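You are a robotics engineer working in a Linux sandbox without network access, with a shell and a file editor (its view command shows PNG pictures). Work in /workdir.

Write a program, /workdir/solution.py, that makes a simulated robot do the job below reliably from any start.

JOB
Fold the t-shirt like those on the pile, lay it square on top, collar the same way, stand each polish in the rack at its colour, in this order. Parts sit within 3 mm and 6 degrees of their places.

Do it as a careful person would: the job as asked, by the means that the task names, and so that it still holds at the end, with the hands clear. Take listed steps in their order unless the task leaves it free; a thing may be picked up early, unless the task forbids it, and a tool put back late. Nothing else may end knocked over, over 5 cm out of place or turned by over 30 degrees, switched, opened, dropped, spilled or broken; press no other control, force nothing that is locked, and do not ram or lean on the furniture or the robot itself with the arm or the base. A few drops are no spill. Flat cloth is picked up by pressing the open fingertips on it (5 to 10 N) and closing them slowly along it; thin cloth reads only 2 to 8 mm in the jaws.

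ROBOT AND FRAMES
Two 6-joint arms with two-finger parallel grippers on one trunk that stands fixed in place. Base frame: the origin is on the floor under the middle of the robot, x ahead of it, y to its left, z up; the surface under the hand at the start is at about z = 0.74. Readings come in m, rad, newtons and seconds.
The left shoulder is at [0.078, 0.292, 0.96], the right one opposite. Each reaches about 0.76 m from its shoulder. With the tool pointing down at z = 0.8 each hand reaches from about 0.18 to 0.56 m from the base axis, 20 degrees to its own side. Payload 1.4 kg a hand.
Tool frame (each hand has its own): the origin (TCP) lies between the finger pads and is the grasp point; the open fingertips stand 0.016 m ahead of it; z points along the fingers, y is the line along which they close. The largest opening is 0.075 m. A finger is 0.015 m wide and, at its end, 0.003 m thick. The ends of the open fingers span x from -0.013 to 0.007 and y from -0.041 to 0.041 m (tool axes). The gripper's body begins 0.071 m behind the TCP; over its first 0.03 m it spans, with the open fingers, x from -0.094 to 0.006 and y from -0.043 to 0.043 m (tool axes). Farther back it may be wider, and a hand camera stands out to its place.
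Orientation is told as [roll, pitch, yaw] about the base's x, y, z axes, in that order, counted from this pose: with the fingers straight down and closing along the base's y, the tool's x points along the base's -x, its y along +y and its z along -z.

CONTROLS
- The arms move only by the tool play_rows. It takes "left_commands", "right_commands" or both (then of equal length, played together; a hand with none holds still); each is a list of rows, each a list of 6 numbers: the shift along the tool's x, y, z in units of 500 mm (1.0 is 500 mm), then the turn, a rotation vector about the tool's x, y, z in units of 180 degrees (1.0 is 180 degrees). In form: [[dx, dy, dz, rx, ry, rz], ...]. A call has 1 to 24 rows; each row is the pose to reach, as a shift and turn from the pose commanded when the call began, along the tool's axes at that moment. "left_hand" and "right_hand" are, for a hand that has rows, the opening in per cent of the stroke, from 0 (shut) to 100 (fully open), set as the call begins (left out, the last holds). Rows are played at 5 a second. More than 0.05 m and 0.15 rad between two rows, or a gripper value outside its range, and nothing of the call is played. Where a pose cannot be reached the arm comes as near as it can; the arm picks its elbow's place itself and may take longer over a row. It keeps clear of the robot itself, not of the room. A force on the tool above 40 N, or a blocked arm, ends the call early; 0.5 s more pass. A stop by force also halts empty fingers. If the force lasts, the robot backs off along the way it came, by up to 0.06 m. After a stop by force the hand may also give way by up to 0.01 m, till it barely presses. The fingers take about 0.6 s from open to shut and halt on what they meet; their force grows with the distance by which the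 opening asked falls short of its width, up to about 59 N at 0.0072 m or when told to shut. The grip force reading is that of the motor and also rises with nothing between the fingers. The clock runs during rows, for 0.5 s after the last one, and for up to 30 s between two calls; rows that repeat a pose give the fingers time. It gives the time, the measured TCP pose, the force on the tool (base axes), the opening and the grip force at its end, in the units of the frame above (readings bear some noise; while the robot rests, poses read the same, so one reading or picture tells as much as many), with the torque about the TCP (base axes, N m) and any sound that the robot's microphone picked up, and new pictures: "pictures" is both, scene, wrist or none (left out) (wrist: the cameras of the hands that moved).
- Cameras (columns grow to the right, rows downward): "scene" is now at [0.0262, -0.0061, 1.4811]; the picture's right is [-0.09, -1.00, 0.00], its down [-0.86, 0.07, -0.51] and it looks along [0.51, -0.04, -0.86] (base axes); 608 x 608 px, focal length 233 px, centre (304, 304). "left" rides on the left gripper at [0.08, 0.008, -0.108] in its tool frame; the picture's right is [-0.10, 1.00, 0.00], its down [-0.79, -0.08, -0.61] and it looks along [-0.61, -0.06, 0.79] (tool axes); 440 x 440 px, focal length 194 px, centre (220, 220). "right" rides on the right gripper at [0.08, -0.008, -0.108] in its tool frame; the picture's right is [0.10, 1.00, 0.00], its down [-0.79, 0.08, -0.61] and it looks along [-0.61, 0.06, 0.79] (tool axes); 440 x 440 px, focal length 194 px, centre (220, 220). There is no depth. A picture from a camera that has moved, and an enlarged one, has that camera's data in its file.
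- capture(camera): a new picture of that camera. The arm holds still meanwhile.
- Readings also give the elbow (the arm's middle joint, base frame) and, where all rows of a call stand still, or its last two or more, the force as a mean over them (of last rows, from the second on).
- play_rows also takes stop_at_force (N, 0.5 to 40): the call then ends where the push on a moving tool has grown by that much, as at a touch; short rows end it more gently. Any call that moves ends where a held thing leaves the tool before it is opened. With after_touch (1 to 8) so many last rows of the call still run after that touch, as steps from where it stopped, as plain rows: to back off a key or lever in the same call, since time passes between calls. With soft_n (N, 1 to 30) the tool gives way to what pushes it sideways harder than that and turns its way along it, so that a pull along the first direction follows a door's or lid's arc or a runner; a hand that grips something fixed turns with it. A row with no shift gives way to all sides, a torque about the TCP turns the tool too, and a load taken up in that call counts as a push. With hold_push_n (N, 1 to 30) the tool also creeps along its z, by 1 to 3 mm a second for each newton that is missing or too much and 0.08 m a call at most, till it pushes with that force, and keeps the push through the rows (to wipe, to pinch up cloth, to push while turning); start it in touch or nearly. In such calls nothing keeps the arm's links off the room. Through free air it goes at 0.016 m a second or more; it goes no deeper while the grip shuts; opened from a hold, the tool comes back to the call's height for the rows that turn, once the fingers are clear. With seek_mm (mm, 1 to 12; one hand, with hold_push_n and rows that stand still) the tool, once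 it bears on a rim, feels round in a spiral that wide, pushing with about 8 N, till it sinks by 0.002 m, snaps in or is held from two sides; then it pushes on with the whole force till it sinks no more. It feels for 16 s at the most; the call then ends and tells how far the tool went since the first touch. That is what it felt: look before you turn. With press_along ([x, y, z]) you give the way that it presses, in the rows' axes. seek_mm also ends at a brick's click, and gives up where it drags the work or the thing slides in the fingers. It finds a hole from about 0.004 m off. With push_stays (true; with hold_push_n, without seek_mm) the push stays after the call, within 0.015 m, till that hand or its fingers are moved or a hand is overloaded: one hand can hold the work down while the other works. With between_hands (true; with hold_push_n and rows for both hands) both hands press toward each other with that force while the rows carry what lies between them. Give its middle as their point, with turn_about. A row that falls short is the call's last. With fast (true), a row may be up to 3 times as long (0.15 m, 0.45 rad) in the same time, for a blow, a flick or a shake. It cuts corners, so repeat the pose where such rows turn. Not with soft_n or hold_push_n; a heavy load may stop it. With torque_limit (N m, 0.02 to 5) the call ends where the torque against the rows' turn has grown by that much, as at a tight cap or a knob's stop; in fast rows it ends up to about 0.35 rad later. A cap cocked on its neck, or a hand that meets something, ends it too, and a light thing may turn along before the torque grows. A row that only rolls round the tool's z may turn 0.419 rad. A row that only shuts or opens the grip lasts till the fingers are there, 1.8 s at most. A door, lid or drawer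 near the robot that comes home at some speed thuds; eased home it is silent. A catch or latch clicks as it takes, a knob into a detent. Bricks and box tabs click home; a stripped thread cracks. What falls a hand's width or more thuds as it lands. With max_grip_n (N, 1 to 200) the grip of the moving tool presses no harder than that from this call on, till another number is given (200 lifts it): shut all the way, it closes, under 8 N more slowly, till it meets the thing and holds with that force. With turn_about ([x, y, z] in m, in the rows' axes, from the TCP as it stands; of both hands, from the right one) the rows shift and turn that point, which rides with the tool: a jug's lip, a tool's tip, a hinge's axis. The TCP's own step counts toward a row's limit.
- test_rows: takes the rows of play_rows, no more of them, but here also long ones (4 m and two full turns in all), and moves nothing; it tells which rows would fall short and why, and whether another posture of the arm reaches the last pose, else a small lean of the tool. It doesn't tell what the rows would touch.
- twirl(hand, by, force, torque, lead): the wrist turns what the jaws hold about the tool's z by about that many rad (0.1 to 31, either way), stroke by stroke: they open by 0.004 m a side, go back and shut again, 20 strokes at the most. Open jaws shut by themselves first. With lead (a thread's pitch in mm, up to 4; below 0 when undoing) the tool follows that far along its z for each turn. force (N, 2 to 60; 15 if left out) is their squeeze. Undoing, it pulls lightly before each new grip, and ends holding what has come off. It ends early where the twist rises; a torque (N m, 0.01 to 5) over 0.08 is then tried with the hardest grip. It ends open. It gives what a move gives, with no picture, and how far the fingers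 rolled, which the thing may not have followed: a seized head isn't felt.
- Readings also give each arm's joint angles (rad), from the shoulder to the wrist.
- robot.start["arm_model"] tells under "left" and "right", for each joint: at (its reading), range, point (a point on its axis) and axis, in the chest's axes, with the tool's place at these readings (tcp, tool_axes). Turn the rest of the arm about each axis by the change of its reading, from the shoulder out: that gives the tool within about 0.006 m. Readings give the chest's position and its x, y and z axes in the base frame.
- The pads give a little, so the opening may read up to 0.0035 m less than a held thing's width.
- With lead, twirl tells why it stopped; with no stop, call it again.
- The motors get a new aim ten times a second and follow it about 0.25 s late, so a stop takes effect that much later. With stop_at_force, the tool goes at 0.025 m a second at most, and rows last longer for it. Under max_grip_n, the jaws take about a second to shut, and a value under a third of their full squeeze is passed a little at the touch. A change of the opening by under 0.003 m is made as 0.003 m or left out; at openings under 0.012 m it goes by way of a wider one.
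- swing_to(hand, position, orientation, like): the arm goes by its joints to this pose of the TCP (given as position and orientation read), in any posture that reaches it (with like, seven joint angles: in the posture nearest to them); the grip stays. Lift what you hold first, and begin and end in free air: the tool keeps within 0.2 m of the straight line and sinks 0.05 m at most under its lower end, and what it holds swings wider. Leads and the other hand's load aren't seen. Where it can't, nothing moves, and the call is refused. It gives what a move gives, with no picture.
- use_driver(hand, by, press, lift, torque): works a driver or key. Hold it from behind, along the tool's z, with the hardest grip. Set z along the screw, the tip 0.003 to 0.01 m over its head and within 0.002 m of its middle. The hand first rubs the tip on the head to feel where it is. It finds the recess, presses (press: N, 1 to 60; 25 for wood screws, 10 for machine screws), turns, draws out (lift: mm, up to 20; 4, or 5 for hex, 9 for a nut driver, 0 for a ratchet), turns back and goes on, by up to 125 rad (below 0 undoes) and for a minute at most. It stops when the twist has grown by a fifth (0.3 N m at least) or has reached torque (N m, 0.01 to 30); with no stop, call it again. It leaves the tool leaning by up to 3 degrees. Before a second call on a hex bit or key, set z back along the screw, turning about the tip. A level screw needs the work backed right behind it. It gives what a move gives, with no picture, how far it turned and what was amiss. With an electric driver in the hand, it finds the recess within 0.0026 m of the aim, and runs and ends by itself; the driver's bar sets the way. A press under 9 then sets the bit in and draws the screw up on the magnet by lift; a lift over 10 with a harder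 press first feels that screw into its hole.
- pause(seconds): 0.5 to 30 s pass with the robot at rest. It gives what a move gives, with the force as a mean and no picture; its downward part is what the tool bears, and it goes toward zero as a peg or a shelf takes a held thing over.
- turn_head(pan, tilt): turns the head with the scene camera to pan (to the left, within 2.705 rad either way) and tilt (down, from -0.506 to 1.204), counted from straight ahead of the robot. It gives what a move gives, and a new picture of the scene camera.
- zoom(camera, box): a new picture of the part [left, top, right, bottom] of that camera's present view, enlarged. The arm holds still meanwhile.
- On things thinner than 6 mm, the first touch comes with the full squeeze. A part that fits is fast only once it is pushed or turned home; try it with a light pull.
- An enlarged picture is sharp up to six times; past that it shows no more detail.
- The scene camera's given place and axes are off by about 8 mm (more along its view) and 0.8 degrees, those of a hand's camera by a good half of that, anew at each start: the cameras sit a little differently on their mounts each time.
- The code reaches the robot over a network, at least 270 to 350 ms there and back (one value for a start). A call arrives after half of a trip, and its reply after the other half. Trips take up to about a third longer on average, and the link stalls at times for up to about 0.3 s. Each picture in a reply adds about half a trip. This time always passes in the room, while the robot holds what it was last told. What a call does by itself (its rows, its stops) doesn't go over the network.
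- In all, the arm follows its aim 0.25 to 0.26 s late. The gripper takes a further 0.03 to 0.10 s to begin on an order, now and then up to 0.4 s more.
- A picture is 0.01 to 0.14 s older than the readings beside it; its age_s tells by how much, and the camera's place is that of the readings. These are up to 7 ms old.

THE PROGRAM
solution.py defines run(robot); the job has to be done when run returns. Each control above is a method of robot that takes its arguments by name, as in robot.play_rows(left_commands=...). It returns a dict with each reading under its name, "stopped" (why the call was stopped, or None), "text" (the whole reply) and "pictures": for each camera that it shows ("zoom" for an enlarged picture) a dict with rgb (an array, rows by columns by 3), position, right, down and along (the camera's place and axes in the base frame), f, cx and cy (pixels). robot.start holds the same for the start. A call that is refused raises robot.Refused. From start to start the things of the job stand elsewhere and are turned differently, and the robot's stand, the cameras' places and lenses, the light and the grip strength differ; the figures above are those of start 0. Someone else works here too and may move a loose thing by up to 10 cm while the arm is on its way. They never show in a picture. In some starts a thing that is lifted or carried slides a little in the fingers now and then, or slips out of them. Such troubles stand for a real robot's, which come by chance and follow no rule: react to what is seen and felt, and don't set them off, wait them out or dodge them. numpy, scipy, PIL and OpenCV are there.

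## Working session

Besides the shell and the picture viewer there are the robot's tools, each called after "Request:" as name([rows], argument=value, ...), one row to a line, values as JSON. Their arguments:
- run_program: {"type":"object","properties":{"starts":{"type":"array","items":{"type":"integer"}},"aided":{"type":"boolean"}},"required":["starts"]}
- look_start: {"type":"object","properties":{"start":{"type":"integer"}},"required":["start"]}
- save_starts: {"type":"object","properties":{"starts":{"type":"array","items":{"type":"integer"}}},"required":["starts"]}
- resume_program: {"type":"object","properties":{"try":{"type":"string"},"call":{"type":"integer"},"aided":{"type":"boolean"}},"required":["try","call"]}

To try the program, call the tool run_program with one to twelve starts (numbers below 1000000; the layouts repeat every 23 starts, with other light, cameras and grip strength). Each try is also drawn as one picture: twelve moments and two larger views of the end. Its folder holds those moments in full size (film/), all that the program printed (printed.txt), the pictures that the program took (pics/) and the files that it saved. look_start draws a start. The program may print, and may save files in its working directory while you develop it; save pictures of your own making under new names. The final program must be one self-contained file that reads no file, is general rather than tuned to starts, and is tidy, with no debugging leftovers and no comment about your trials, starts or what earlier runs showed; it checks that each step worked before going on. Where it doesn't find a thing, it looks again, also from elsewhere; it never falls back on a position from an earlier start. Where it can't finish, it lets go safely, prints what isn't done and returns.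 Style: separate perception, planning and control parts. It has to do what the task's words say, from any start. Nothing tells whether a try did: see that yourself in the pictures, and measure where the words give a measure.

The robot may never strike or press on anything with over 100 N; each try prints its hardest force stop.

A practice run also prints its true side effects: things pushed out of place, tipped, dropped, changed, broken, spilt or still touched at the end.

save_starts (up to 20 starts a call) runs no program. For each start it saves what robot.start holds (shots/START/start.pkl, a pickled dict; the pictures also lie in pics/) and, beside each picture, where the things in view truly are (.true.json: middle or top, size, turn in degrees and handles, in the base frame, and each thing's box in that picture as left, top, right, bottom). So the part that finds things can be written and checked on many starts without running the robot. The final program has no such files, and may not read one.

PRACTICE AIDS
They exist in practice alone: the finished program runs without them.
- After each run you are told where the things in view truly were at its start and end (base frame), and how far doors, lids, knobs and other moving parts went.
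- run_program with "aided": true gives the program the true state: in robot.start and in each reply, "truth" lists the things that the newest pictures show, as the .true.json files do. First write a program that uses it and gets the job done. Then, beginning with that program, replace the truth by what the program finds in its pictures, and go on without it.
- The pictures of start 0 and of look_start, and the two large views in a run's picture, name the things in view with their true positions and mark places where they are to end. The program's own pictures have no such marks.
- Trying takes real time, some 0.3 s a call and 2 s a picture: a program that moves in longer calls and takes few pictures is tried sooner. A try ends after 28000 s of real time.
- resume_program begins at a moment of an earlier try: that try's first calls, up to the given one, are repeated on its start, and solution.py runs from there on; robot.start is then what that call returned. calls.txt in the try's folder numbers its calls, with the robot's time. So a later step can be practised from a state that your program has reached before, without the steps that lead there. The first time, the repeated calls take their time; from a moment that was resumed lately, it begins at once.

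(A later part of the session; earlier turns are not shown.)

```bash
cd /workdir; cat src/b_perception.py src/c_planning.py
```

```text
# ======================================================================================
# Perception
# ======================================================================================
PLATE = np.array([[-0.0823, -0.431], [0.159, -0.431], [0.159, 0.4332], [-0.0823, 0.4332]])  # the robot's own
PLATE_TOP = 0.8647
CLOTH_TOP = TABLE + 0.003
PILE_LENGTH, PILE_WIDTH, PILE_TOP = 0.244, 0.215, TABLE + 0.042
PILE_PRINT = (-0.046, 0.004)      # where the print lies on a folded shirt
LAID_TOP = PILE_TOP + 0.022       # of the pile with the new shirt on it
CELL = 0.0015
PRINT_GRID = 0.002 * np.stack(np.mgrid[-28:29, -28:29], -1)


class Picture:
    """A picture with its camera. Colours are given relative to that of the table top."""

    def __init__(self, data, table_colour=1.0):
        self.rgb = data["rgb"].astype(np.float32) / np.float32(table_colour)
        self.position = np.array(data["position"], float)
        self.axes = np.array([data["right"], data["down"], data["along"]], float)
        self.focal, self.centre = data["f"], np.array([data["cx"], data["cy"]]) - 0.5

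    def corrected(self, error):
        """The same picture with its camera shifted by error[:3] and turned by error[3:]."""
        other = copy.copy(self)
        other.position, other.axes = self.position + error[:3], turned(self.axes.T, error[3:]).T
        return other

    def pixels(self, points):
        seen = (np.asarray(points) - self.position) @ self.axes.T
        return self.centre + self.focal * seen[..., :2] / np.maximum(seen[..., 2:], 1e-4)

    def rays(self, pixels):
        return at_height((pixels - self.centre) / self.focal, 1.0) @ self.axes

    def on_level(self, pixels, z):
        rays = self.rays(pixels)
        return (self.position + rays * (z - self.position[2]) / rays[..., 2:])[..., :2]

    def colours(self, points):
        """The colours seen at points in space; not a number outside the picture."""
        pixels = self.pixels(points).astype(np.float32)
        flat = pixels.reshape(-1, pixels.shape[-2], 2)
        colours = cv2.remap(self.rgb, flat, None, cv2.INTER_LINEAR, borderValue=(np.nan,) * 3)
        return colours.reshape(*pixels.shape[:-1], 3)


def table_colour(data):
    """The colour that the table top has in a camera's picture."""
    colours = Picture(data).colours(at_height(grid(Frame((0.53, -0.1), 0), 0.28, 0.55, 0.01), TABLE)).reshape(-1, 3)
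    return np.median(colours[(colours[:, 0] > 0.95 * colours[:, 1]) & (colours[:, 0] > 90)], 0)


def greenness(colours):
    return np.nan_to_num((colours[..., 1] - colours[..., 0]) / (colours[..., 1] + colours[..., 0] + 0.1))


def grid(frame, ahead, left, step):
    return frame.to_base(np.stack(np.mgrid[-ahead:ahead:step, -left:left:step], -1))


def robust_fit(residuals, start, scales=(10, 3, 1)):
    for scale in scales:
        start = optimize.least_squares(residuals, start, loss="cauchy", f_scale=scale, x_scale=0.01, max_nfev=25).x
    return start


def outline_points(corners, spacing, margin):
    """Points along an anticlockwise polygon, with the outward normal at each."""
    points, normals = [], []
    for first, second in zip(corners, np.roll(corners, -1, 0)):
        side = Frame(first, bearing(second - first))
        places = side.point(np.arange(margin, length(second - first) - margin, spacing))
        points.append(places)
        normals.append(np.tile(-side.left, (len(places), 1)))
    return np.concatenate(points), np.concatenate(normals)


def find_edges(picture, points, normals, z, measure, reach, least):
    """Searches along each normal for the steepest rise of measure; gives pixels and which were found."""
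    offsets = np.arange(-reach, reach, 0.0005)
    lines = at_height(points[:, None] + offsets[:, None] * normals[:, None], z)
    slopes = np.nan_to_num(ndimage.gaussian_filter1d(measure(picture.colours(lines)), 3, axis=1, order=1))
    best, rows = slopes.argmax(1), np.arange(len(points))
    found = (best > 6) & (best < len(offsets) - 7) & (slopes[rows, best] > least)
    return picture.pixels(lines[rows, best])[found], found


def head_camera_error(picture):
    """How far the head camera is from where it is said to be, judged by the robot's own plate."""
    points, normals = outline_points(PLATE, 0.006, 0.012)
    pixels, found = find_edges(picture, points, normals, PLATE_TOP, lambda c: c.mean(-1), 0.04, 0.007)
    if found.sum() < 60:
        return np.zeros(6)

    def residuals(error):
        off = picture.corrected(error).on_level(pixels, PLATE_TOP) - points[found]
        return np.r_[(off * normals[found]).sum(1) / 0.001, error[:3] / 0.008, error[3:] / 0.012]

    return robust_fit(residuals, np.zeros(6))


class Garment:
    """A patch of green cloth seen from above: its points and the middle of its print."""

    def __init__(self, points, emblem):
        self.points, self.emblem = points, emblem

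    def ends(self, frame, offsets):
        """How far ahead the cloth ends, on lines that run at these offsets to the left."""
        local = frame.to_local(self.points)
        strips = [local[abs(local[:, 1] - offset) < 0.003, 0] for offset in offsets]
        return np.array([strip.max() if len(strip) else np.nan for strip in strips])

    def edge(self, frame, offsets):
        """The straight edge ahead of a frame: how far off it is, and by how much it is turned."""
        ends = self.ends(frame, offsets)
        offsets, ends = offsets[np.isfinite(ends)], ends[np.isfinite(ends)]
        if len(ends) < 4:
            raise Trouble("an edge of the shirt is hidden")
        slope, distance = stats.siegelslopes(ends, offsets)
        return distance, -np.degrees(np.arctan(slope))


def patches(mask, least):
    """The connected parts of a mask that have at least so many cells, the largest first."""
    labels, _ = ndimage.label(mask)
    sizes = np.bincount(labels.ravel())
    return [labels == index for index in sizes.argsort()[::-1] if index and sizes[index] >= least]


def cloth_map(picture, middle, reach, z):
    """Places on a level, and which of them show cloth and which its white print."""
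    places = grid(Frame(middle, 0), *reach, CELL)
    colours = picture.colours(at_height(places, z))
    cloth = ndimage.binary_fill_holes(ndimage.binary_opening(greenness(colours) > 0.22, iterations=2))
    return places, cloth, ndimage.binary_opening(cloth & (colours[..., 0] > 0.6), iterations=2)


def find_garments(picture, middle, reach, z):
    """The garments within reach of a place, the largest first."""
    places, cloth, white = cloth_map(picture, middle, reach, z)
    return [Garment(places[patch], places[(patches(patch & white, 1) + [patch])[0]].mean(0))
            for patch in patches(cloth, 0.015 / CELL ** 2)]


def find_emblems(picture, middle, reach, z):
    """The middles of the prints within reach of a place, the nearest first."""
    places, _, white = cloth_map(picture, middle, (reach, reach), z)
    return sorted((places[patch].mean(0) for patch in patches(white, 0.0015 / CELL ** 2)),
                  key=lambda place: length(place - middle))


class Shirt:
    """The measures of the shirt as it lies flat. Its frame is at the middle of the hem."""

    def __init__(self, picture, garment):
        frame = Frame(garment.emblem, bearing(garment.emblem - garment.points.mean(0)))
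        for _ in range(2):
            hem, hem_turn = garment.edge(frame.moved(turn=180), np.arange(-0.12, 0.121, 0.01))
            body = np.arange(0.03, 0.22, 0.01) - hem
            left, left_turn = garment.edge(frame.moved(body.mean(), turn=90), body.mean() - body)
            right, right_turn = garment.edge(frame.moved(body.mean(), turn=-90), body - body.mean())
            frame = frame.moved(body.mean(), (left - right) / 2, (hem_turn + left_turn + right_turn) / 3)
        self.frame = frame.moved(-garment.edge(frame.moved(turn=180), np.arange(-0.12, 0.121, 0.01))[0])
        self.points = garment.points[::11]
        local = self.frame.to_local(garment.points)
        self.width, self.span, self.length = left + right, np.ptp(local[:, 1]), local[:, 0].max()
        self.shoulder = garment.ends(self.frame, np.array([-0.5, 0.5]) * PILE_WIDTH).mean()
        self.emblem = self.frame.to_local(garment.emblem)
        self.pattern = print_pattern(picture, Frame(garment.emblem, self.frame.angle), CLOTH_TOP)


def print_pattern(picture, frame, z):
    """The red channel round a print, smoothed and scaled so that a product of two is their likeness."""
    red = np.nan_to_num(picture.colours(at_height(frame.to_base(PRINT_GRID), z))[..., 0])
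    red = cv2.GaussianBlur(red, (0, 0), 1.2)[length(PRINT_GRID) < 0.052]
    red = red - red.mean()
    return red / (length(red) + 1e-9)


def find_print(picture, pattern, place, z, angles):
    """The frame of the print that lies near a place, and how like the pattern it is (up to 1)."""
    def unlikeness(x):
        return -print_pattern(picture, Frame(place + x[:2] / 1000, x[2]), z) @ pattern

    start = min((np.array([0, 0, angle]) for angle in angles), key=unlikeness)
    fit = optimize.minimize(unlikeness, start, method="Nelder-Mead",
                            options=dict(initial_simplex=start + 4 * np.eye(4, 3), xatol=0.1, fatol=1e-4))
    return Frame(place + fit.x[:2] / 1000, fit.x[2]), -fit.fun


class PileMark:
    """The print on top of the pile, by which the pile is found again."""

    def __init__(self, pattern, z, offset):
        self.pattern, self.z, self.offset = pattern, z, np.asarray(offset)

    def find(self, picture, expected, reach, turn):
        """The pile's frame, if it is within reach and turn of the one expected."""
        angles = expected.angle + np.arange(-turn, turn + 1, 6)
        found = [find_print(picture, self.pattern, place, self.z, angles)
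                 for place in find_emblems(picture, expected.to_base(self.offset), reach + 0.07, self.z)]
        mark, likeness = max(found, key=lambda pair: pair[1], default=(None, 0.0))
        self.likeness = likeness  #DBG
        return mark.moved(*-self.offset) if likeness > 0.7 else None


class HalfFolded:
    """The shirt after its first fold. Its frame is at what will be the middle of the folded shirt."""
    TOP = TABLE + 0.008

    def __init__(self, picture, garment, shirt):
        emblem, self.likeness = find_print(picture, shirt.pattern, garment.emblem, self.TOP, np.arange(0, 360, 6))
        distance, turn = garment.edge(emblem.moved(turn=180), np.arange(-0.13, 0.131, 0.01))
        fold = emblem.moved(-distance, 0, turn)
        fold = fold.moved(0, fold.to_local(emblem.origin)[1] - shirt.emblem[1])
        self.frame, self.points = fold.moved(PILE_LENGTH / 2), garment.points[::11]
        self.length = np.nanmax(garment.ends(fold, np.arange(-0.1, 0.101, 0.01)))


def has_moved(picture, points):
    """Whether the bare table shows at many of the points that were under cloth."""
    red, green, blue = np.nan_to_num(picture.colours(at_height(points, CLOTH_TOP))).T
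    log('BARE', np.mean((red > 0.5) & (abs(red - green) < 0.1 * red) & (abs(red - blue) < 0.15 * red)))  #DBG
    return np.mean((red > 0.5) & (abs(red - green) < 0.1 * red) & (abs(red - blue) < 0.15 * red)) > 0.025


class Target:
    """The flat shirt as a calibration target: the distance from each place to an edge of its green."""
    STEP = 0.001

    def __init__(self, picture, shirt):
        places = grid(Frame(shirt.frame.point(shirt.length / 2), 0), 0.36, 0.36, self.STEP)
        green = greenness(picture.colours(at_height(places, CLOTH_TOP))) > 0.22
        green = patches(green, 1)[0]
        inside, outside = ndimage.distance_transform_edt(green), ndimage.distance_transform_edt(~green)
        self.corner = places[0, 0]
        self.distances = ndimage.gaussian_filter(np.where(green, 0.5 - inside, outside - 0.5), 1) * self.STEP

    def distance(self, xy):
        return ndimage.map_coordinates(self.distances, ((xy - self.corner) / self.STEP).T, order=1, mode="nearest")


def green_edge(picture):
    """Pixels where green cloth borders on something light, to a fraction of a pixel."""
    green = cv2.GaussianBlur(greenness(picture.rgb), (0, 0), 0.8) - 0.22
    dark = cv2.dilate((picture.rgb[..., 1] < 0.33).astype(np.uint8), np.ones((7, 7), np.uint8))
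    light = cv2.dilate((picture.rgb[..., 0] > 0.6).astype(np.uint8), np.ones((7, 7), np.uint8))
    pixels = []
    for down, right in ((1, 0), (0, 1)):
        here, there = green[:-1, :-1], green[down:green.shape[0] - 1 + down, right:green.shape[1] - 1 + right]
        rows, columns = np.nonzero((here * there < 0) & (light > dark)[:-1, :-1])
        share = here[rows, columns] / (here[rows, columns] - there[rows, columns])
        pixels.append(np.c_[columns + right * share, rows + down * share])
    return np.concatenate(pixels)


def calibrated(hand, views, target):
    """The arm's errors, from pairs of its reading and its camera's picture of the target."""
    edges = []
    for _, picture in views:
        pixels = green_edge(picture)
        pixels = pixels[picture.rays(pixels)[:, 2] < -0.3]
        edges.append(pixels[::max(1, len(pixels) // 250)])
    usual = Arm.USUAL_DROOP * np.eye(16)[9]

    def misses(error):
        arm, found = Arm(hand, error), []
        for (reading, picture), pixels in zip(views, edges):
            picture = picture.corrected(arm.camera_error(reading, picture.position))
            places = picture.on_level(pixels, CLOTH_TOP)
            found.append(target.distance(places) / (0.001 + 0.008 * length(places - picture.position[:2])))
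        return np.concatenate(found)

    def residuals(error, scale):
        off = misses(error)
        return np.r_[0.25 * off / np.sqrt(1 + (off / scale) ** 2), (error - usual) / Arm.ERROR_SPREAD]

    error = usual
    for scale in (20, 8, 3, 1.2):
        error = optimize.least_squares(residuals, error, args=(scale,), x_scale=Arm.ERROR_SPREAD, max_nfev=8).x
    return Arm(hand, error), np.mean(abs(misses(error)) < 1.5)



# ======================================================================================
# Planning
# ======================================================================================
PARKED = {"left": ((0.25, 0.58, 0.93), attitude(56, 5 * unit(56))),
          "right": ((0.16, -0.64, 0.93), attitude(-74, 5 * unit(-74)))}
CALIBRATION_VIEWS = {  # place, heading, tilt and its direction: the shirt is seen from all of them
    "left": [((0.36, 0.05, 0.90), -45, 0, 0), ((0.30, 0.12, 1.05), -40, 12, -40), ((0.33, -0.1, 0.84), 0, 15, -55),
             ((0.5, -0.12, 0.84), -45, 42, -45), ((0.58, 0.05, 0.86), -100, 22, -30)],
    "right": [((0.36, -0.2, 0.90), 20, 0, 0), ((0.45, 0.0, 0.86), -50, 5, 35), ((0.55, -0.1, 0.84), 22, 30, 22),
              ((0.6, -0.28, 0.86), 90, 15, 0), ((0.30, -0.25, 1.05), 20, 12, 20)]}
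HALF_FOLD_PLACE = Frame((0.50, -0.065), 72)   # within both hands' reach, as is the pile's place beside it
PILE_STAGE, STAGE_LEEWAY, HOME_LEEWAY = Frame((0.405, -0.348), 82), (0.027, 0.018, 11), (0.018, 0.018, 8)
< truncated lines 300-326 >
... where they are, as the fold depends on them."""

    def lift(self):
        top, start = self.line.moved(0.06), self.goal.moved(PILE_LENGTH / 2 + self.OPENING / 2)
        return by_hand([self.hands(self.line.towards(top, t), 0.03 + 0.27 * t) for t in (0.1, 0.4, 0.7, 1)]
                       + [self.hands(Frame(top.towards(start, t * t).origin, top.towards(start, t).angle), 0.3)
                          for t in np.linspace(0.125, 1, 8)])

    def lay(self):
        return by_hand([self.hands(self.goal.moved(PILE_LENGTH * (0.5 - t) + self.OPENING / 2),
                                   self.HANG + (0.012 - self.HANG) * t, lean=28 * t) for t in np.linspace(0, 1, 9)])

    def leave(self):
        fold = self.goal.moved(self.OPENING / 2 - PILE_LENGTH / 2)
        return by_hand([self.hands(fold.moved(-back), height, lean=28) for back, height in ((0.025, 0.045), (0.04, 0.12))])


class SideFold:
    """Both hands pinch the half-folded shirt along its left fold line and lift it, so that the left
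    side hangs behind the rest. Lowered onto the pile in a zigzag, the right side goes under first."""
    OPENING, LINE, GRIPS, TAUT = 0.072, 0.11, {"left": 0.08, "right": -0.10}, 0.003
    HANG, RAMP, OVERSHOOT, BULGE, END, LEAN, TOE_IN, AHEAD = 0.38, 0.19, 0.0, 0.0, (0.09, 0.015), 20, 20, 0.008

    def __init__(self, models, half, pile):
        self.models, self.line, self.pile = models, half.moved(0, self.LINE), pile.moved(self.AHEAD)
        self.grips = dict(self.GRIPS)

    def hands(self, line, z, carried=1.0, lean=0.0):
        poses = {}
        for hand, side in zip(HANDS, (1, -1)):
            place = at_height(line.point(self.grips[hand] + side * self.TAUT * (carried > 0)), z)
            heading = line.angle + (180 if hand == "left" else -10 * carried)
            axes = attitude(heading, -side * self.TOE_IN * line.ahead - lean * line.left)
            poses[hand] = self.models[hand].nearest(place, axes, 0.503 if hand == "left" else 0.495, not carried)
        return poses

    def over_pile(self, left, height, lean=0.0):
        return self.hands(self.pile.moved(0, left), PILE_TOP + height, lean=lean)

    def pinch(self):
        return self.hands(self.line, TABLE + 0.004, carried=0.0)

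    def vary(self, hands):
        """Moves these hands' grips on to cloth that still lies flat."""
        for hand in hands:
            self.grips[hand] = self.GRIPS[hand] * (0.75 if self.grips[hand] == self.GRIPS[hand] else 1)

    def lift(self):
        top, start = self.line.moved(0, -0.08), self.pile.moved(0, self.HANG - self.RAMP - PILE_WIDTH / 2)
        rise = PILE_TOP + self.HANG - TABLE
        return by_hand([self.hands(self.line.towards(top, t), TABLE + rise * t, 0.01) for t in (0.1, 0.3, 0.5, 0.7, 0.9)]
                       + [self.hands(top.towards(start, t), TABLE + rise, t) for t in (0.25, 0.5, 0.75, 1)])

    def lay(self):
        bend = np.array([-PILE_WIDTH / 2 - self.OVERSHOOT, self.RAMP - self.OVERSHOOT])
        there = [bend + t * (self.HANG - bend[1]) for t in (0.75, 0.5, 0.25, 0)]
        back = [(*(bend + t * (self.END - bend) + self.BULGE * np.sin(np.pi * t)), self.LEAN * t)
                for t in np.linspace(0.1, 1, 10)]
        return by_hand([self.over_pile(*step) for step in there + back])

    def leave(self):
        return by_hand([self.hands(self.pile.moved(ahead, self.END[0] + out), PILE_TOP + self.END[1] + up, lean=self.LEAN)
                        for ahead, out, up in ((0, 0.012, 0.018), (0.004, 0.022, 0.036), (0.015, 0.024, 0.07), (0.03, 0.024, 0.11))])


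class Pusher:
    """Plans how the fingertips push the pile by its lower shirt.

    A steady push moves the pile along an arc, and each arc needs one line of force. Places of the
    pile are rows of x, y and angle here.
    """
    # The straight part of each side: its inward normal, its distance from the middle, and its two ends.
    SIDES = np.array([(-3, 0.121, -0.062, 0.052), (87, 0.104, -0.055, 0.07),
                      (180, 0.114, -0.057, 0.05), (270, 0.098, -0.07, 0.06)])
    LEVER_SQUARED, SLANT, STANDOFF, CLEARANCE, LONGEST, DRAG = 0.008, 13, 0.033, 0.005, 0.15, 1.4
    GRIPPER = np.array([(x, side * (0.003 + 0.34 * back), -back) for back in np.arange(0, 0.071, 0.005)
                        for x in (0.007, -0.009 - 0.65 * back) for side in (-1, 1)]
                       + [(x, y, -0.087) for x in (0.006, -0.094) for y in (-0.043, 0.043)]
                       + [(x, y, -0.115) for x in (0.06, 0.1) for y in (-0.025, 0.025)])

    def __init__(self, arm, loaded, table_edge, keep_out=None):
        self.arm, self.table_edge, self.keep_out = arm, table_edge, keep_out
        self.random = np.random.default_rng(0)
        stances = [self.stance(turn, upright + tilt, side_tilt, loaded)
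                   for turn, upright in ((180, 0), (90, 19), (-90, 19), (0, 33)) for tilt in (11, 4, 0, -6, -13, -20)
                   for side_tilt in (0, -10, 10, -20, 20, -28, 28, -36, 36, -44, 44)]
        self.stances = sorted((stance for stance in stances if stance.cost < 0.3), key=lambda stance: stance.cost)
        self.costs = np.array([stance.cost for stance in self.stances] + [np.inf])
        self.lenses = np.array([(stance.offset + stance.axes @ LENS)[:2] for stance in self.stances]).T
        contacts = arm.waist[:2] + np.arange(0.15, 0.75, 0.01)[:, None, None] * unit(0)
        self.reachable = np.stack([arm.reaches(*self.pose(contacts, np.arange(0, 360, 5), stance), 0.492)
                                   for stance in self.stances], -1)

    def stance(self, turn, tilt, side_tilt, loaded):
        """How the hand stands for a push along x: turned, tilted away from the pile and tilted along its side."""
        slope = np.tan(np.radians([tilt, side_tilt]))
        axes = attitude(turn, np.degrees(np.arctan(length(slope))) * slope / (length(slope) + 1e-9))
        points = self.GRIPPER @ axes.T
        height = points[:, 2] - points[:, 2].min() + self.CLEARANCE
        touching = np.where(height < self.CLEARANCE + 0.004, points[:, 0], -1).argmax()
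        overhang = points[(height > 0.028) & (height < (0.09 if loaded else 0.045)), 0].max() - points[touching, 0]
        jaws_level = turn % 180 == 0 and side_tilt == 0
        cost = ((30 * max(0, overhang + 0.004) if loaded else 12 * max(0, overhang + 0.001)) + 0.001 * abs(side_tilt)
                + 0.0003 * abs(tilt) + 0.06 * (not jaws_level) + (height[-8:].min() < 0.02))
        offset = np.r_[-points[touching, 0], 0 if jaws_level else -points[touching, 1], self.CLEARANCE - points[:, 2].min()]
        return Stance(cost, axes, offset, FULL_OPENING * jaws_level, (turn, tilt, side_tilt, overhang))

    @staticmethod
    def pose(contact, normal, stance):
        turn = turned(np.eye(3), np.multiply.outer(np.radians(normal), UP))
        return at_height(contact, TABLE) + turn @ stance.offset, turn @ stance.axes

    @staticmethod
    def along(starts, ends, share):
        """Where the pile is after a share of the arcs from starts to ends."""
        shift, turn = ends[..., :2] - starts[..., :2], wrap(ends[..., 2] - starts[..., 2])
        chord = length(shift) * share * np.sinc(turn * share / 360) / np.sinc(turn / 360)
        return at_height(starts[..., :2] + chord[..., None] * unit(bearing(shift) + turn * (share - 1) / 2),
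                         starts[..., 2] + turn * share)

    def lines(self, starts, ends):
        """For each arc: the side that is pushed, the slant of the force, and where along the side it bears."""
        shift, turn = ends[..., :2] - starts[..., :2], wrap(ends[..., 2] - starts[..., 2])
        direction = bearing(shift) - turn / 2 - starts[..., 2]
        side = self.SIDES[np.rint(direction / 90).astype(int) % 4]
        slant = wrap(direction - side[..., 0])
        lever = self.LEVER_SQUARED * 2 * np.sin(np.radians(turn / 2)) / (length(shift) + 1e-6)
        return side, slant, -(lever + side[..., 1] * np.sin(np.radians(slant))) / np.cos(np.radians(slant))

    @staticmethod
    def contact(places, side, offset, standoff=0.0):
        normal = places[..., 2] + side[..., 0]
        back = (side[..., 1] + standoff)[..., None] * unit(normal)
        return places[..., :2] - back + offset[..., None] * unit(normal + 90), normal

    def rated(self, starts, ends):
        """The cost of each arc, and the best stance for it."""
        starts, ends = np.broadcast_arrays(starts, ends)
        costs, choices = np.full(starts.shape[:-1], np.inf), np.zeros(starts.shape[:-1], int)
        side, slant, offset = self.lines(starts, ends)
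        room = np.minimum(offset - side[..., 2], side[..., 3] - offset)
        possible = (abs(slant) < self.SLANT) & (room > 0)
        starts, ends, side, slant, offset, room = (values[possible] for values in (starts, ends, side, slant, offset, room))
        usable, off_limits = True, 0.0
        for share, standoff in ((0, self.STANDOFF), (0, 0), (0.33, 0), (0.67, 0), (1, 0), (1, self.STANDOFF / 2)):
            places = self.along(starts, ends, share)
            contact, normal = self.contact(places, side, offset, standoff)
            out = contact - self.arm.waist[:2]
            usable = usable & self.reachable[np.clip(np.rint(100 * length(out) - 15), 0, 59).astype(int),
                                             np.rint((normal - bearing(out)) / 5).astype(int) % 72]
            usable &= ~at_plate(contact[:, :1] + unit(-normal) @ self.lenses,
                                contact[:, 1:] + unit(90 - normal) @ self.lenses, TABLE)
            off_limits = np.maximum(off_limits, self.trespass(places, contact) if share else 0)
        choices[possible] = np.where(usable.any(1), usable.argmax(1), -1)
        costs[possible] = (0.1 + length(ends[:, :2] - starts[:, :2]) + self.costs[choices[possible]] + 10 * off_limits
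                           + 0.08 * (slant / self.SLANT) ** 2 + 3 * np.maximum(0, 0.015 - room))
        return costs, choices

    def trespass(self, places, contact):
        """How far the pile comes too near the table's edges, or it or the fingers the shirt."""
        worst = np.maximum(0, np.maximum(self.table_edge + 0.13 - places[:, 0], -0.625 - places[:, 1]))
        if self.keep_out:
            extent = abs(unit(places[:, 2] - self.keep_out.angle)) @ [PILE_LENGTH / 2, PILE_WIDTH / 2]
            worst = np.maximum(worst, self.keep_out.to_local(places)[:, 0] + extent)
            worst = np.maximum(worst, self.keep_out.to_local(contact)[:, 0] + 0.04)
        return worst

    def neighbours(self, place, backwards):
        """Places that one push leads to from a place, or from which one leads there."""
        chord = 0.012 * 25 ** self.random.random(24000)
        others = place + np.c_[chord[:, None] * unit(360 * self.random.random(24000)),
                               600 * chord * self.random.uniform(-1, 1, 24000)]
        return others[(self.rated(others, place) if backwards else self.rated(place, others))[0] < 1]

    def improved(self, here, plans, berth):
        """The cost and the first place of the best plan that is found round some with equally many pushes."""
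        for spread in (0.02, 0.012, 0.007, 0.004, 0.002, 0.0):
            miss = berth.miss(plans[:, -1])
            costs = self.rated(np.insert(plans[:, :-1], 0, here, 1), plans)[0].sum(1) + np.where(miss < 0.6, 0.1 * miss, np.inf)
            best = plans[costs.argsort()[:30]]
            steps = self.random.normal(size=(60,) + best.shape) * (spread, spread, 400 * spread)
            plans = np.concatenate([best, *(best + steps * (self.random.random(steps.shape[:-1] + (1,)) < 0.7))])
        return costs.min(), best[0, 0]

    def next_place(self, here, berth):
        """Where the first push of the cheapest plan of up to three leads."""
        firsts, lasts = self.neighbours(here, False), self.neighbours(berth.middle, True)
        ends = berth.middle + self.random.uniform(-0.6, 0.6, (1000, 1, 3)) * berth.leeway
        halfway = np.concatenate([firsts, lasts, [here]])[:, None]
        detours = np.stack(np.broadcast_arrays(np.r_[firsts[:200], [here]][:, None], np.r_[lasts[:150], [here]]), 2)
        options = [self.improved(here, plans, berth) for plans in (
            ends, np.insert(halfway, 1, berth.middle, 1), np.insert(detours.reshape(-1, 2, 3), 2, berth.middle, 1))]
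        cost, place = min(options, key=lambda option: option[0])
        self.last_plan = [round(o[0], 3) for o in options] + [9]  #DBG
        if cost == np.inf:
            raise Trouble("the pile cannot be pushed to where it is needed")
        return place

    def next_push(self, pile, berth):
        """The next push, cut short if it is too long to be foreseen well."""
        there = self.next_place(pile.row, berth)
        side, slant, offset = self.lines(pile.row, there)
        stance = self.stances[self.rated(pile.row[None], there)[1][0]]
        sweep = np.hypot(length(there[:2] - pile.origin), np.sqrt(self.LEVER_SQUARED) * np.radians(wrap(there[2] - pile.angle)))
        share = 1 / np.ceil(sweep / (self.LONGEST + stance.opening * 2))
        places = self.along(pile.row, there, np.linspace(0, share, 2 + int(share * sweep / 0.015)))
        if stance.opening:
            offset = np.clip(offset, side[2] + 0.03, side[3] - 0.03)
        self.last_plan += [side[0], round(float(slant)), round(float(offset), 3), np.round(stance.name, 3), places[-1]]  #DBG
        poses, clear = (list(zip(*self.pose(*self.contact(places, side, offset, standoff), stance)))
                        for standoff in (0.0, self.STANDOFF))
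        braced = self.arm.pressing(poses[0], at_height(self.DRAG * unit(pile.angle + side[0]), 0.0))
        return Push(poses, clear, stance.opening, (braced[0] - poses[0][0])[2], [Frame(place, place[2]) for place in places])


Stance = collections.namedtuple("Stance", "cost axes offset opening name")
Push = collections.namedtuple("Push", "poses clear opening lift outcomes")


class Berth:
    """Where the pile is wanted, with the leeway in x, y and angle."""

    def __init__(self, frame, leeway):
        self.middle, self.leeway = frame.row, np.array(leeway)

    def miss(self, places):
        """How far off places are, as a share of the leeway."""
        return length(wrap(places - self.middle) / self.leeway)


def view_of(arm, place, height, turn):
    """A pose in which the hand's camera looks down on a place from a height above the table, past the fingers."""
    heading = arm.bearing(place) + turn
    for inward in np.arange(0.0, 0.4, 0.02):
        lens = at_height(place - inward * unit(arm.bearing(place)), TABLE + height)
        lean = np.degrees(np.arctan2(inward, height))
        axes = tilted(attitude(heading, -10 * unit(heading)), lean * unit(arm.bearing(place)))
        if arm.reaches(lens - axes @ LENS, axes, 0.49):
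            return lens - axes @ LENS, axes
    raise Trouble(f"the {arm.hand} hand cannot get a view of {np.round(place, 2)}")
```

```bash
cd /workdir; cat src/d_control.py src/c_polish.py
```

```text
# ======================================================================================
# Control
# ======================================================================================
LONGEST_ROW, WIDEST_ROW, ROWS_A_CALL = 0.046, 0.14, 24


class Arms:
    """Moves the hands through true poses and keeps track of what they were last told."""

    def __init__(self, robot):
        self.robot, self.reply = robot, robot.start
        self.models = {hand: Arm(hand) for hand in HANDS}
        self.told = {hand: self.reading(hand) for hand in HANDS}
        self.colours = {}

    def reading(self, hand):
        axes = Rotation.from_euler("xyz", self.reply[hand + "_orientation"]).as_matrix() @ TOOL_DOWN
        return np.array(self.reply[hand + "_position"]) + TIP * axes[:, 2], axes

    def pose(self, hand):
        return self.models[hand].true(self.reading(hand))

    def aim(self, hand):
        return self.models[hand].true(self.told[hand])

    def gap(self, hand):
        return self.reply[hand + "_finger_gap"]

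    def squeeze(self, hand):
        return self.reply[hand + "_finger_force"]

    def rows(self, hand, readings):
        start, frame = backed(self.told[hand], TIP)
        return [np.r_[frame.T @ (backed(reading, TIP)[0] - start) / 0.5,
                      Rotation.from_matrix(frame.T @ reading[1]).as_rotvec() / np.pi].tolist() for reading in readings]

    def play(self, readings, opening=None, **options):
        """One call, with one row for each pose as the arms read it. Tells whether it ran to its end."""
        for hand in readings:
            options[hand + "_commands"] = self.rows(hand, readings[hand])
            if opening is not None:
                options[hand + "_hand"] = float(np.clip(100 * opening / FULL_OPENING, 0, 100))
        self.reply = self.robot.play_rows(**options)
        done = not self.reply["stopped"] and "out of reach" not in self.reply["text"]
        if not done:
            self.reply = self.robot.pause(seconds=1.0)
        for hand in readings:
            self.told[hand] = readings[hand][-1] if done else self.reading(hand)
        return done

    def between(self, way, step):
        """Fills in a way of poses for one hand or two, so that no row is too long."""
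        rows = {hand: [self.told[hand]] for hand in way}
        for poses in zip(*way.values()):
            goals = {hand: self.models[hand].reading(pose) for hand, pose in zip(way, poses)}
            legs = {hand: (goals[hand][0] - rows[hand][-1][0], turn_between(rows[hand][-1][1], goals[hand][1]))
                    for hand in way}
            count = int(np.ceil(max(1e-6, *(max(length(shift) / step, length(turn) / WIDEST_ROW,
                                                (length(shift) + TIP * length(turn)) / 0.0495)
                                            for shift, turn in legs.values()))))
            for hand, (shift, turn) in legs.items():
                place, axes = rows[hand][-1]
                rows[hand] += [(place + shift * i / count, turned(axes, turn * i / count)) for i in range(1, count + 1)]
        return {hand: rows[hand][1:] for hand in way}

    def follow(self, way, step=LONGEST_ROW, opening=None, pictures=None, **options):
        """Goes straight from pose to pose. Tells whether it got to the last one."""
        rows = self.between(way, step)
        count = len(next(iter(rows.values())))
        for first in range(0, count, ROWS_A_CALL):
            if pictures and first + ROWS_A_CALL >= count:
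                options["pictures"] = pictures
            part = {hand: rows[hand][first:first + ROWS_A_CALL] for hand in rows}
            if not self.play(part, opening if first == 0 else None, **options):
                return False
        return True

    def swing(self, starts, goals):
        """The way from starts to goals on which the arms turn about their upright axes. It begins and ends gently."""
        waists = {hand: self.models[hand].waist for hand in goals}
        ends = {hand: (posture(waists[hand], *starts[hand]), posture(waists[hand], *goals[hand])) for hand in goals}

        def way(shares):
            return {hand: [pose_of(waists[hand], start + (end - start) * share) for share in shares]
                    for hand, (start, end) in ends.items()}

        pace = max(max(length(a[0] - b[0]) / LONGEST_ROW, length(turn_between(a[1], b[1])) / WIDEST_ROW)
                   for poses in way(np.linspace(0, 1, 9)).values() for a, b in zip(poses, poses[1:]))
        rising = np.minimum(np.arange(1, int(8.5 * pace) + 5), 4)
        speeds = np.minimum(rising, rising[::-1])
        return way(speeds.cumsum() / speeds.sum())

    def travel(self, *legs, opening=None):
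        """Swings through free air to one set of poses after the other; if two hands get stuck, one at a time."""
        def go(legs):
            starts = {hand: self.aim(hand) for hand in legs[0]}
            ways = [self.swing(*pair) for pair in zip([starts, *legs], legs)]
            return self.follow({hand: sum((way[hand] for way in ways), []) for hand in starts}, opening=opening)

        for _ in range(3):
            if go(legs):
                return
            for hand in legs[0]:
                go([{hand: legs[0][hand]}])
        raise Trouble("an arm could not get to where it was sent")

    def stay(self, hands, rows=1, opening=None, **options):
        return self.play({hand: [self.told[hand]] * rows for hand in hands}, opening, **options)

    def settle(self, hand, pose):
        """Goes slowly to a pose. Gives by how much it had to aim sideways of it for the soft arm to get there."""
        self.follow({hand: [pose] * 3}, 0.006)
        off = (pose[0] - self.pose(hand)[0]) * (1, 1, 0)
        if not 0.0015 < length(off) < 0.008:
            return np.zeros(3)
        self.follow({hand: [(pose[0] + off, pose[1])] * 3})
        return off

    def press(self, poses, force):
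        """Brings the fingertips down on whatever lies at poses and bears on it with force (N)."""
        return self.follow({hand: [raised(pose, 0.005)] + [self.models[hand].pressing(pose, -force * UP)] * 4
                            for hand, pose in poses.items()}, step=0.02)

    def shove(self, hand, poses, lift):
        """Pushes through poses a few at a time, and varies the lift of its aim so that the fingertips keep their
        height. Gives the last pose that it got to: it stops where they catch on the table or climb on the load."""
        for last in [*range(0, len(poses) - 1, 3), len(poses) - 1]:
            part = poses[max(0, (last - 1) // 3 * 3 + 1):last + 1]
            if not self.follow({hand: [raised(pose, lift) for pose in part]}, 0.017):
                return max(0, last - 2)
            short = poses[last][0] - self.pose(hand)[0]
            log('SHORT', (1000 * short).round(1), round(1000 * lift, 1))  #DBG
            if short[2] < -0.009:
                return last
            lift = np.clip(lift + 0.6 * short[2], -0.008, 0.008)
        onward = normalised((poses[-1][0] - poses[-2][0]) * (1, 1, 0))
        if short @ onward > 0.004:
            self.follow({hand: [raised((poses[-1][0] + min(short @ onward, 0.015) * onward, poses[-1][1]), lift)]})
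        return last

    def rise(self, hands, height):
        """Takes hands straight up to a height over the table."""
        self.travel({hand: self.models[hand].nearest(at_height(self.aim(hand)[0][:2], TABLE + height), self.aim(hand)[1], 0.49)
                     for hand in hands})

    def look(self, hand, pose=None):
        """A picture from the hand's camera, taken at a pose or where the hand is."""
        if pose:
            self.travel({hand: pose})
        self.stay([hand], pictures="wrist")
        return self.view(hand, self.reply["pictures"][hand])

    def close_up(self, hand, point, reach):
        """An enlarged picture from the hand's camera of what is within reach of a point."""
        view = self.view(hand, self.reply["pictures"][hand])
        half = int(np.clip(view.focal * reach / length(point - view.position), 30, 220))
        column, row = np.clip(view.pixels(point), half, view.rgb.shape[0] - half).astype(int).tolist()
        reply = self.robot.zoom(camera=hand, box=[column - half, row - half, column + half, row + half])
        return self.view(hand, reply["pictures"]["zoom"])

    def view(self, hand, data):
        picture = Picture(data, self.colours[hand])
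        return picture.corrected(self.models[hand].camera_error(self.reading(hand), picture.position))

    def park(self, *hands):
        self.travel({hand: self.models[hand].nearest(*PARKED[hand]) for hand in hands})


class Head:
    """Takes pictures of the table with the head camera."""
    DIRECTIONS = ((-0.15, 1.05), (0.2, 0.95), (-0.5, 0.95))

    def __init__(self, robot):
        self.robot = robot
        self.turn(*self.DIRECTIONS[0])

    def turn(self, pan, tilt):
        data = self.robot.turn_head(pan=pan, tilt=tilt)["pictures"]["scene"]
        self.colour = table_colour(data)
        self.error = head_camera_error(Picture(data, self.colour))
        self.whole = Picture(data, self.colour).corrected(self.error)

    def look(self, middle, reach):
        """An enlarged picture of the table within reach of a place."""
        pixels = self.whole.pixels(at_height(np.asarray(middle) + reach * unit(np.arange(0, 360, 30)), TABLE + 0.02))
        size = self.whole.rgb.shape[0]
        half = int(min(np.ptp(pixels, axis=0).max(), size) / 2)
        column, row = np.clip((pixels.min(0) + pixels.max(0)) / 2, half, size - half).astype(int).tolist()
        reply = self.robot.zoom(camera="scene", box=[column - half, row - half, column + half, row + half])
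        return Picture(reply["pictures"]["zoom"], self.colour).corrected(self.error)

    def looks(self, middle, reach):
        """Pictures of a place with the head turned this way and that, for as long as they are asked for."""
        yield self.look(middle, reach)
        for direction in self.DIRECTIONS[::-1]:
            self.turn(*direction)
            yield self.look(middle, reach + 0.04)



class Reacher:
    """Plans how the left hand holds a bottle by its cap: leaning enough to reach, and clear of other things."""
    OPENING, RELEASE, GRIP_HEIGHT, PAD, CARRY = 0.036, 0.025, 0.045, np.array([-0.001, 0.0, -0.01]), 0.075
    LEANS, TURNS, SPAN = np.arange(14, 59, 2.0), np.arange(-100, 101, 10.0), 0.503
    SIDING = Frame((0.4, 0.35), 0), 0.09, 0.1
    CAMERA = np.array([(x, 0.0, -0.11) for x in (0.0, 0.02, 0.04)]
                      + [LENS + (0.79 * up + 0.61 * back, 0.008 + y, 0.61 * up - 0.79 * back)
                         for up in (-0.022, 0, 0.022) for y in (-0.022, 0, 0.022) for back in (-0.002, 0.026)])

    def __init__(self, arm, rack):
        self.arm, self.rack = arm, rack

    @classmethod
    def pose(cls, base, heading, lean):
        """The hand's pose on a bottle that stands at base."""
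        axes = attitude(heading, np.asarray(lean)[..., None] * unit(heading))
        return base + cls.GRIP_HEIGHT * UP - axes @ cls.PAD, axes

    def clearance(self, place, axes, opening, bottles):
        """How far the hand keeps from the table, the rack and the bottles that stand at these places."""
        fingers = [(x, side * min(opening / 2 + 0.003 + 0.34 * back, 0.043), -back) for back in np.arange(0, 0.12, 0.015)
                   for x in (0.007, -0.001 - 0.3 * back, -0.009 - 0.65 * back) for side in (-1, 1)]
        points = place[..., None, :] + np.r_[fingers, self.CAMERA] @ np.swapaxes(axes, -1, -2)
        outside = (abs(self.rack.frame.to_local(points)) - RACK_SIZE / 2).max(-1)
        room = 0.008 + np.minimum(points[..., 2] - TABLE, np.maximum(outside, points[..., 2] - RACK_TOP))
        for bottle in bottles:
            radius = np.where(points[..., 2] > TABLE + 0.04, CAP_RADIUS, BOTTLE_RADIUS)
            room = np.minimum(room, np.maximum(length(points[..., :2] - bottle[:2]) - radius,
                                               points[..., 2] - TABLE - BOTTLE_HEIGHT))
        return room.min(-1)

    def headings(self, base, opening, others):
        """For each lean the best heading of the hand at a bottle's place, and what it costs."""
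        leans, turns = np.meshgrid(self.LEANS, self.TURNS, indexing="ij")
        headings = self.arm.bearing(base) + turns
        place, axes = self.pose(base, headings, leans)
        room = self.clearance(place, axes, opening, others)
        if self.rack.covers(base):
            room = np.minimum(room, self.clearance(*self.pose(base + 0.007 * UP, headings, leans + Load.TILT), opening, others))
        costs = 0.002 * abs(turns) + 60 * np.maximum(0, 0.018 - room)
        usable = room > 0.007
        for height, span in ((0, self.SPAN), (0.035, self.SPAN), (self.CARRY, self.SPAN + 0.006)):
            usable &= self.arm.reaches(place + height * UP, axes, span)
        costs[~usable] = np.inf
        return headings[np.arange(len(leans)), costs.argmin(1)], costs.min(1)

    def move(self, source, goal, others):
        """The cheapest way to take a bottle from source to goal, or None."""
        picks, pick_costs = self.headings(source, self.OPENING, others)
        puts, put_costs = self.headings(goal, self.RELEASE, others)
        costs = pick_costs + put_costs + 0.012 * self.LEANS
        best = costs.argmin()
        return Move(costs[best], self.LEANS[best], picks[best], puts[best], goal) if costs[best] < np.inf else None

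    def free_spot(self, source, others):
        """A place on the table that is clear of the shirt, the rack and the other bottles."""
        spots = grid(*self.SIDING, 0.01).reshape(-1, 2)
        room = np.min([length(spots - foot[:2]) for foot in others] + [0.4 * length(spots - self.rack.frame.origin)], 0)
        return at_height(spots[np.argmax(np.minimum(room, 0.1) - 0.02 * length(spots - source[:2]))], TABLE)


Move = collections.namedtuple("Move", "cost lean pick put goal")


class Load:
    """How a bottle sits in the hand: its foot and axes, in the tool's axes."""
    TILT, SHORT = 7, 0.004

    def __init__(self, hand, bottle):
        self.foot, self.axes = (bottle[0] - hand[0]) @ hand[1], hand[1].T @ bottle[1]

    def bottle(self, hand):
        return hand[0] + hand[1] @ self.foot, hand[1] @ self.axes

    def hand(self, foot, axes):
        """The pose with these axes in which the bottle's foot is at a place."""
        return foot - axes @ self.foot, axes

    def upright(self, axes):
        """The tool's axes, turned if the bottle is clearly aslant in them."""
        tilt = np.cross(axes @ self.axes[:, 2], UP)
        return turned(axes, tilt * (1 - 0.02 / length(tilt))) if length(tilt) > 0.035 else axes

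    def scoop(self, arm, rim, axes, direction):
        """Poses that work the bottle into a hole. From above it, the tilted foot dips in with its low edge
        and is drawn against the hole's wall, which centres it: gently, then harder. Last it is righted."""
        def step(short, tilt, swerve, pull, push):
            way = at_height(unit(direction + swerve), 0.0)
            foot = rim - short * self.SHORT * way
            pose = self.hand(foot, turned(axes, np.radians(tilt * self.TILT) * np.cross(UP, way)))
            return arm.pressing(pose, pull * way - push * UP, foot)

        def draw(first, last):
            return [step(max(0, 1 - pull), 1, 35 * np.sin(2 * np.pi * t), pull, 0.9)
                    for t, pull in zip(np.linspace(1 / 7, 1, 7), np.linspace(first, last, 7))]

        return Scoop(raised(step(1, 1, 0, 0, 0), 0.007), [step(1, 1, 0, 0, push) for push in (0, 0.5, 0.9)] + draw(0.2, 0.9),
                     draw(1.1, 1.8), [step(0, 1 - t, 0, 0.8 * (1 - t), 1 + 1.5 * t) for t in (0.25, 0.5, 0.75, 1, 1)])


Scoop = collections.namedtuple("Scoop", "above gentle harder righting")
```

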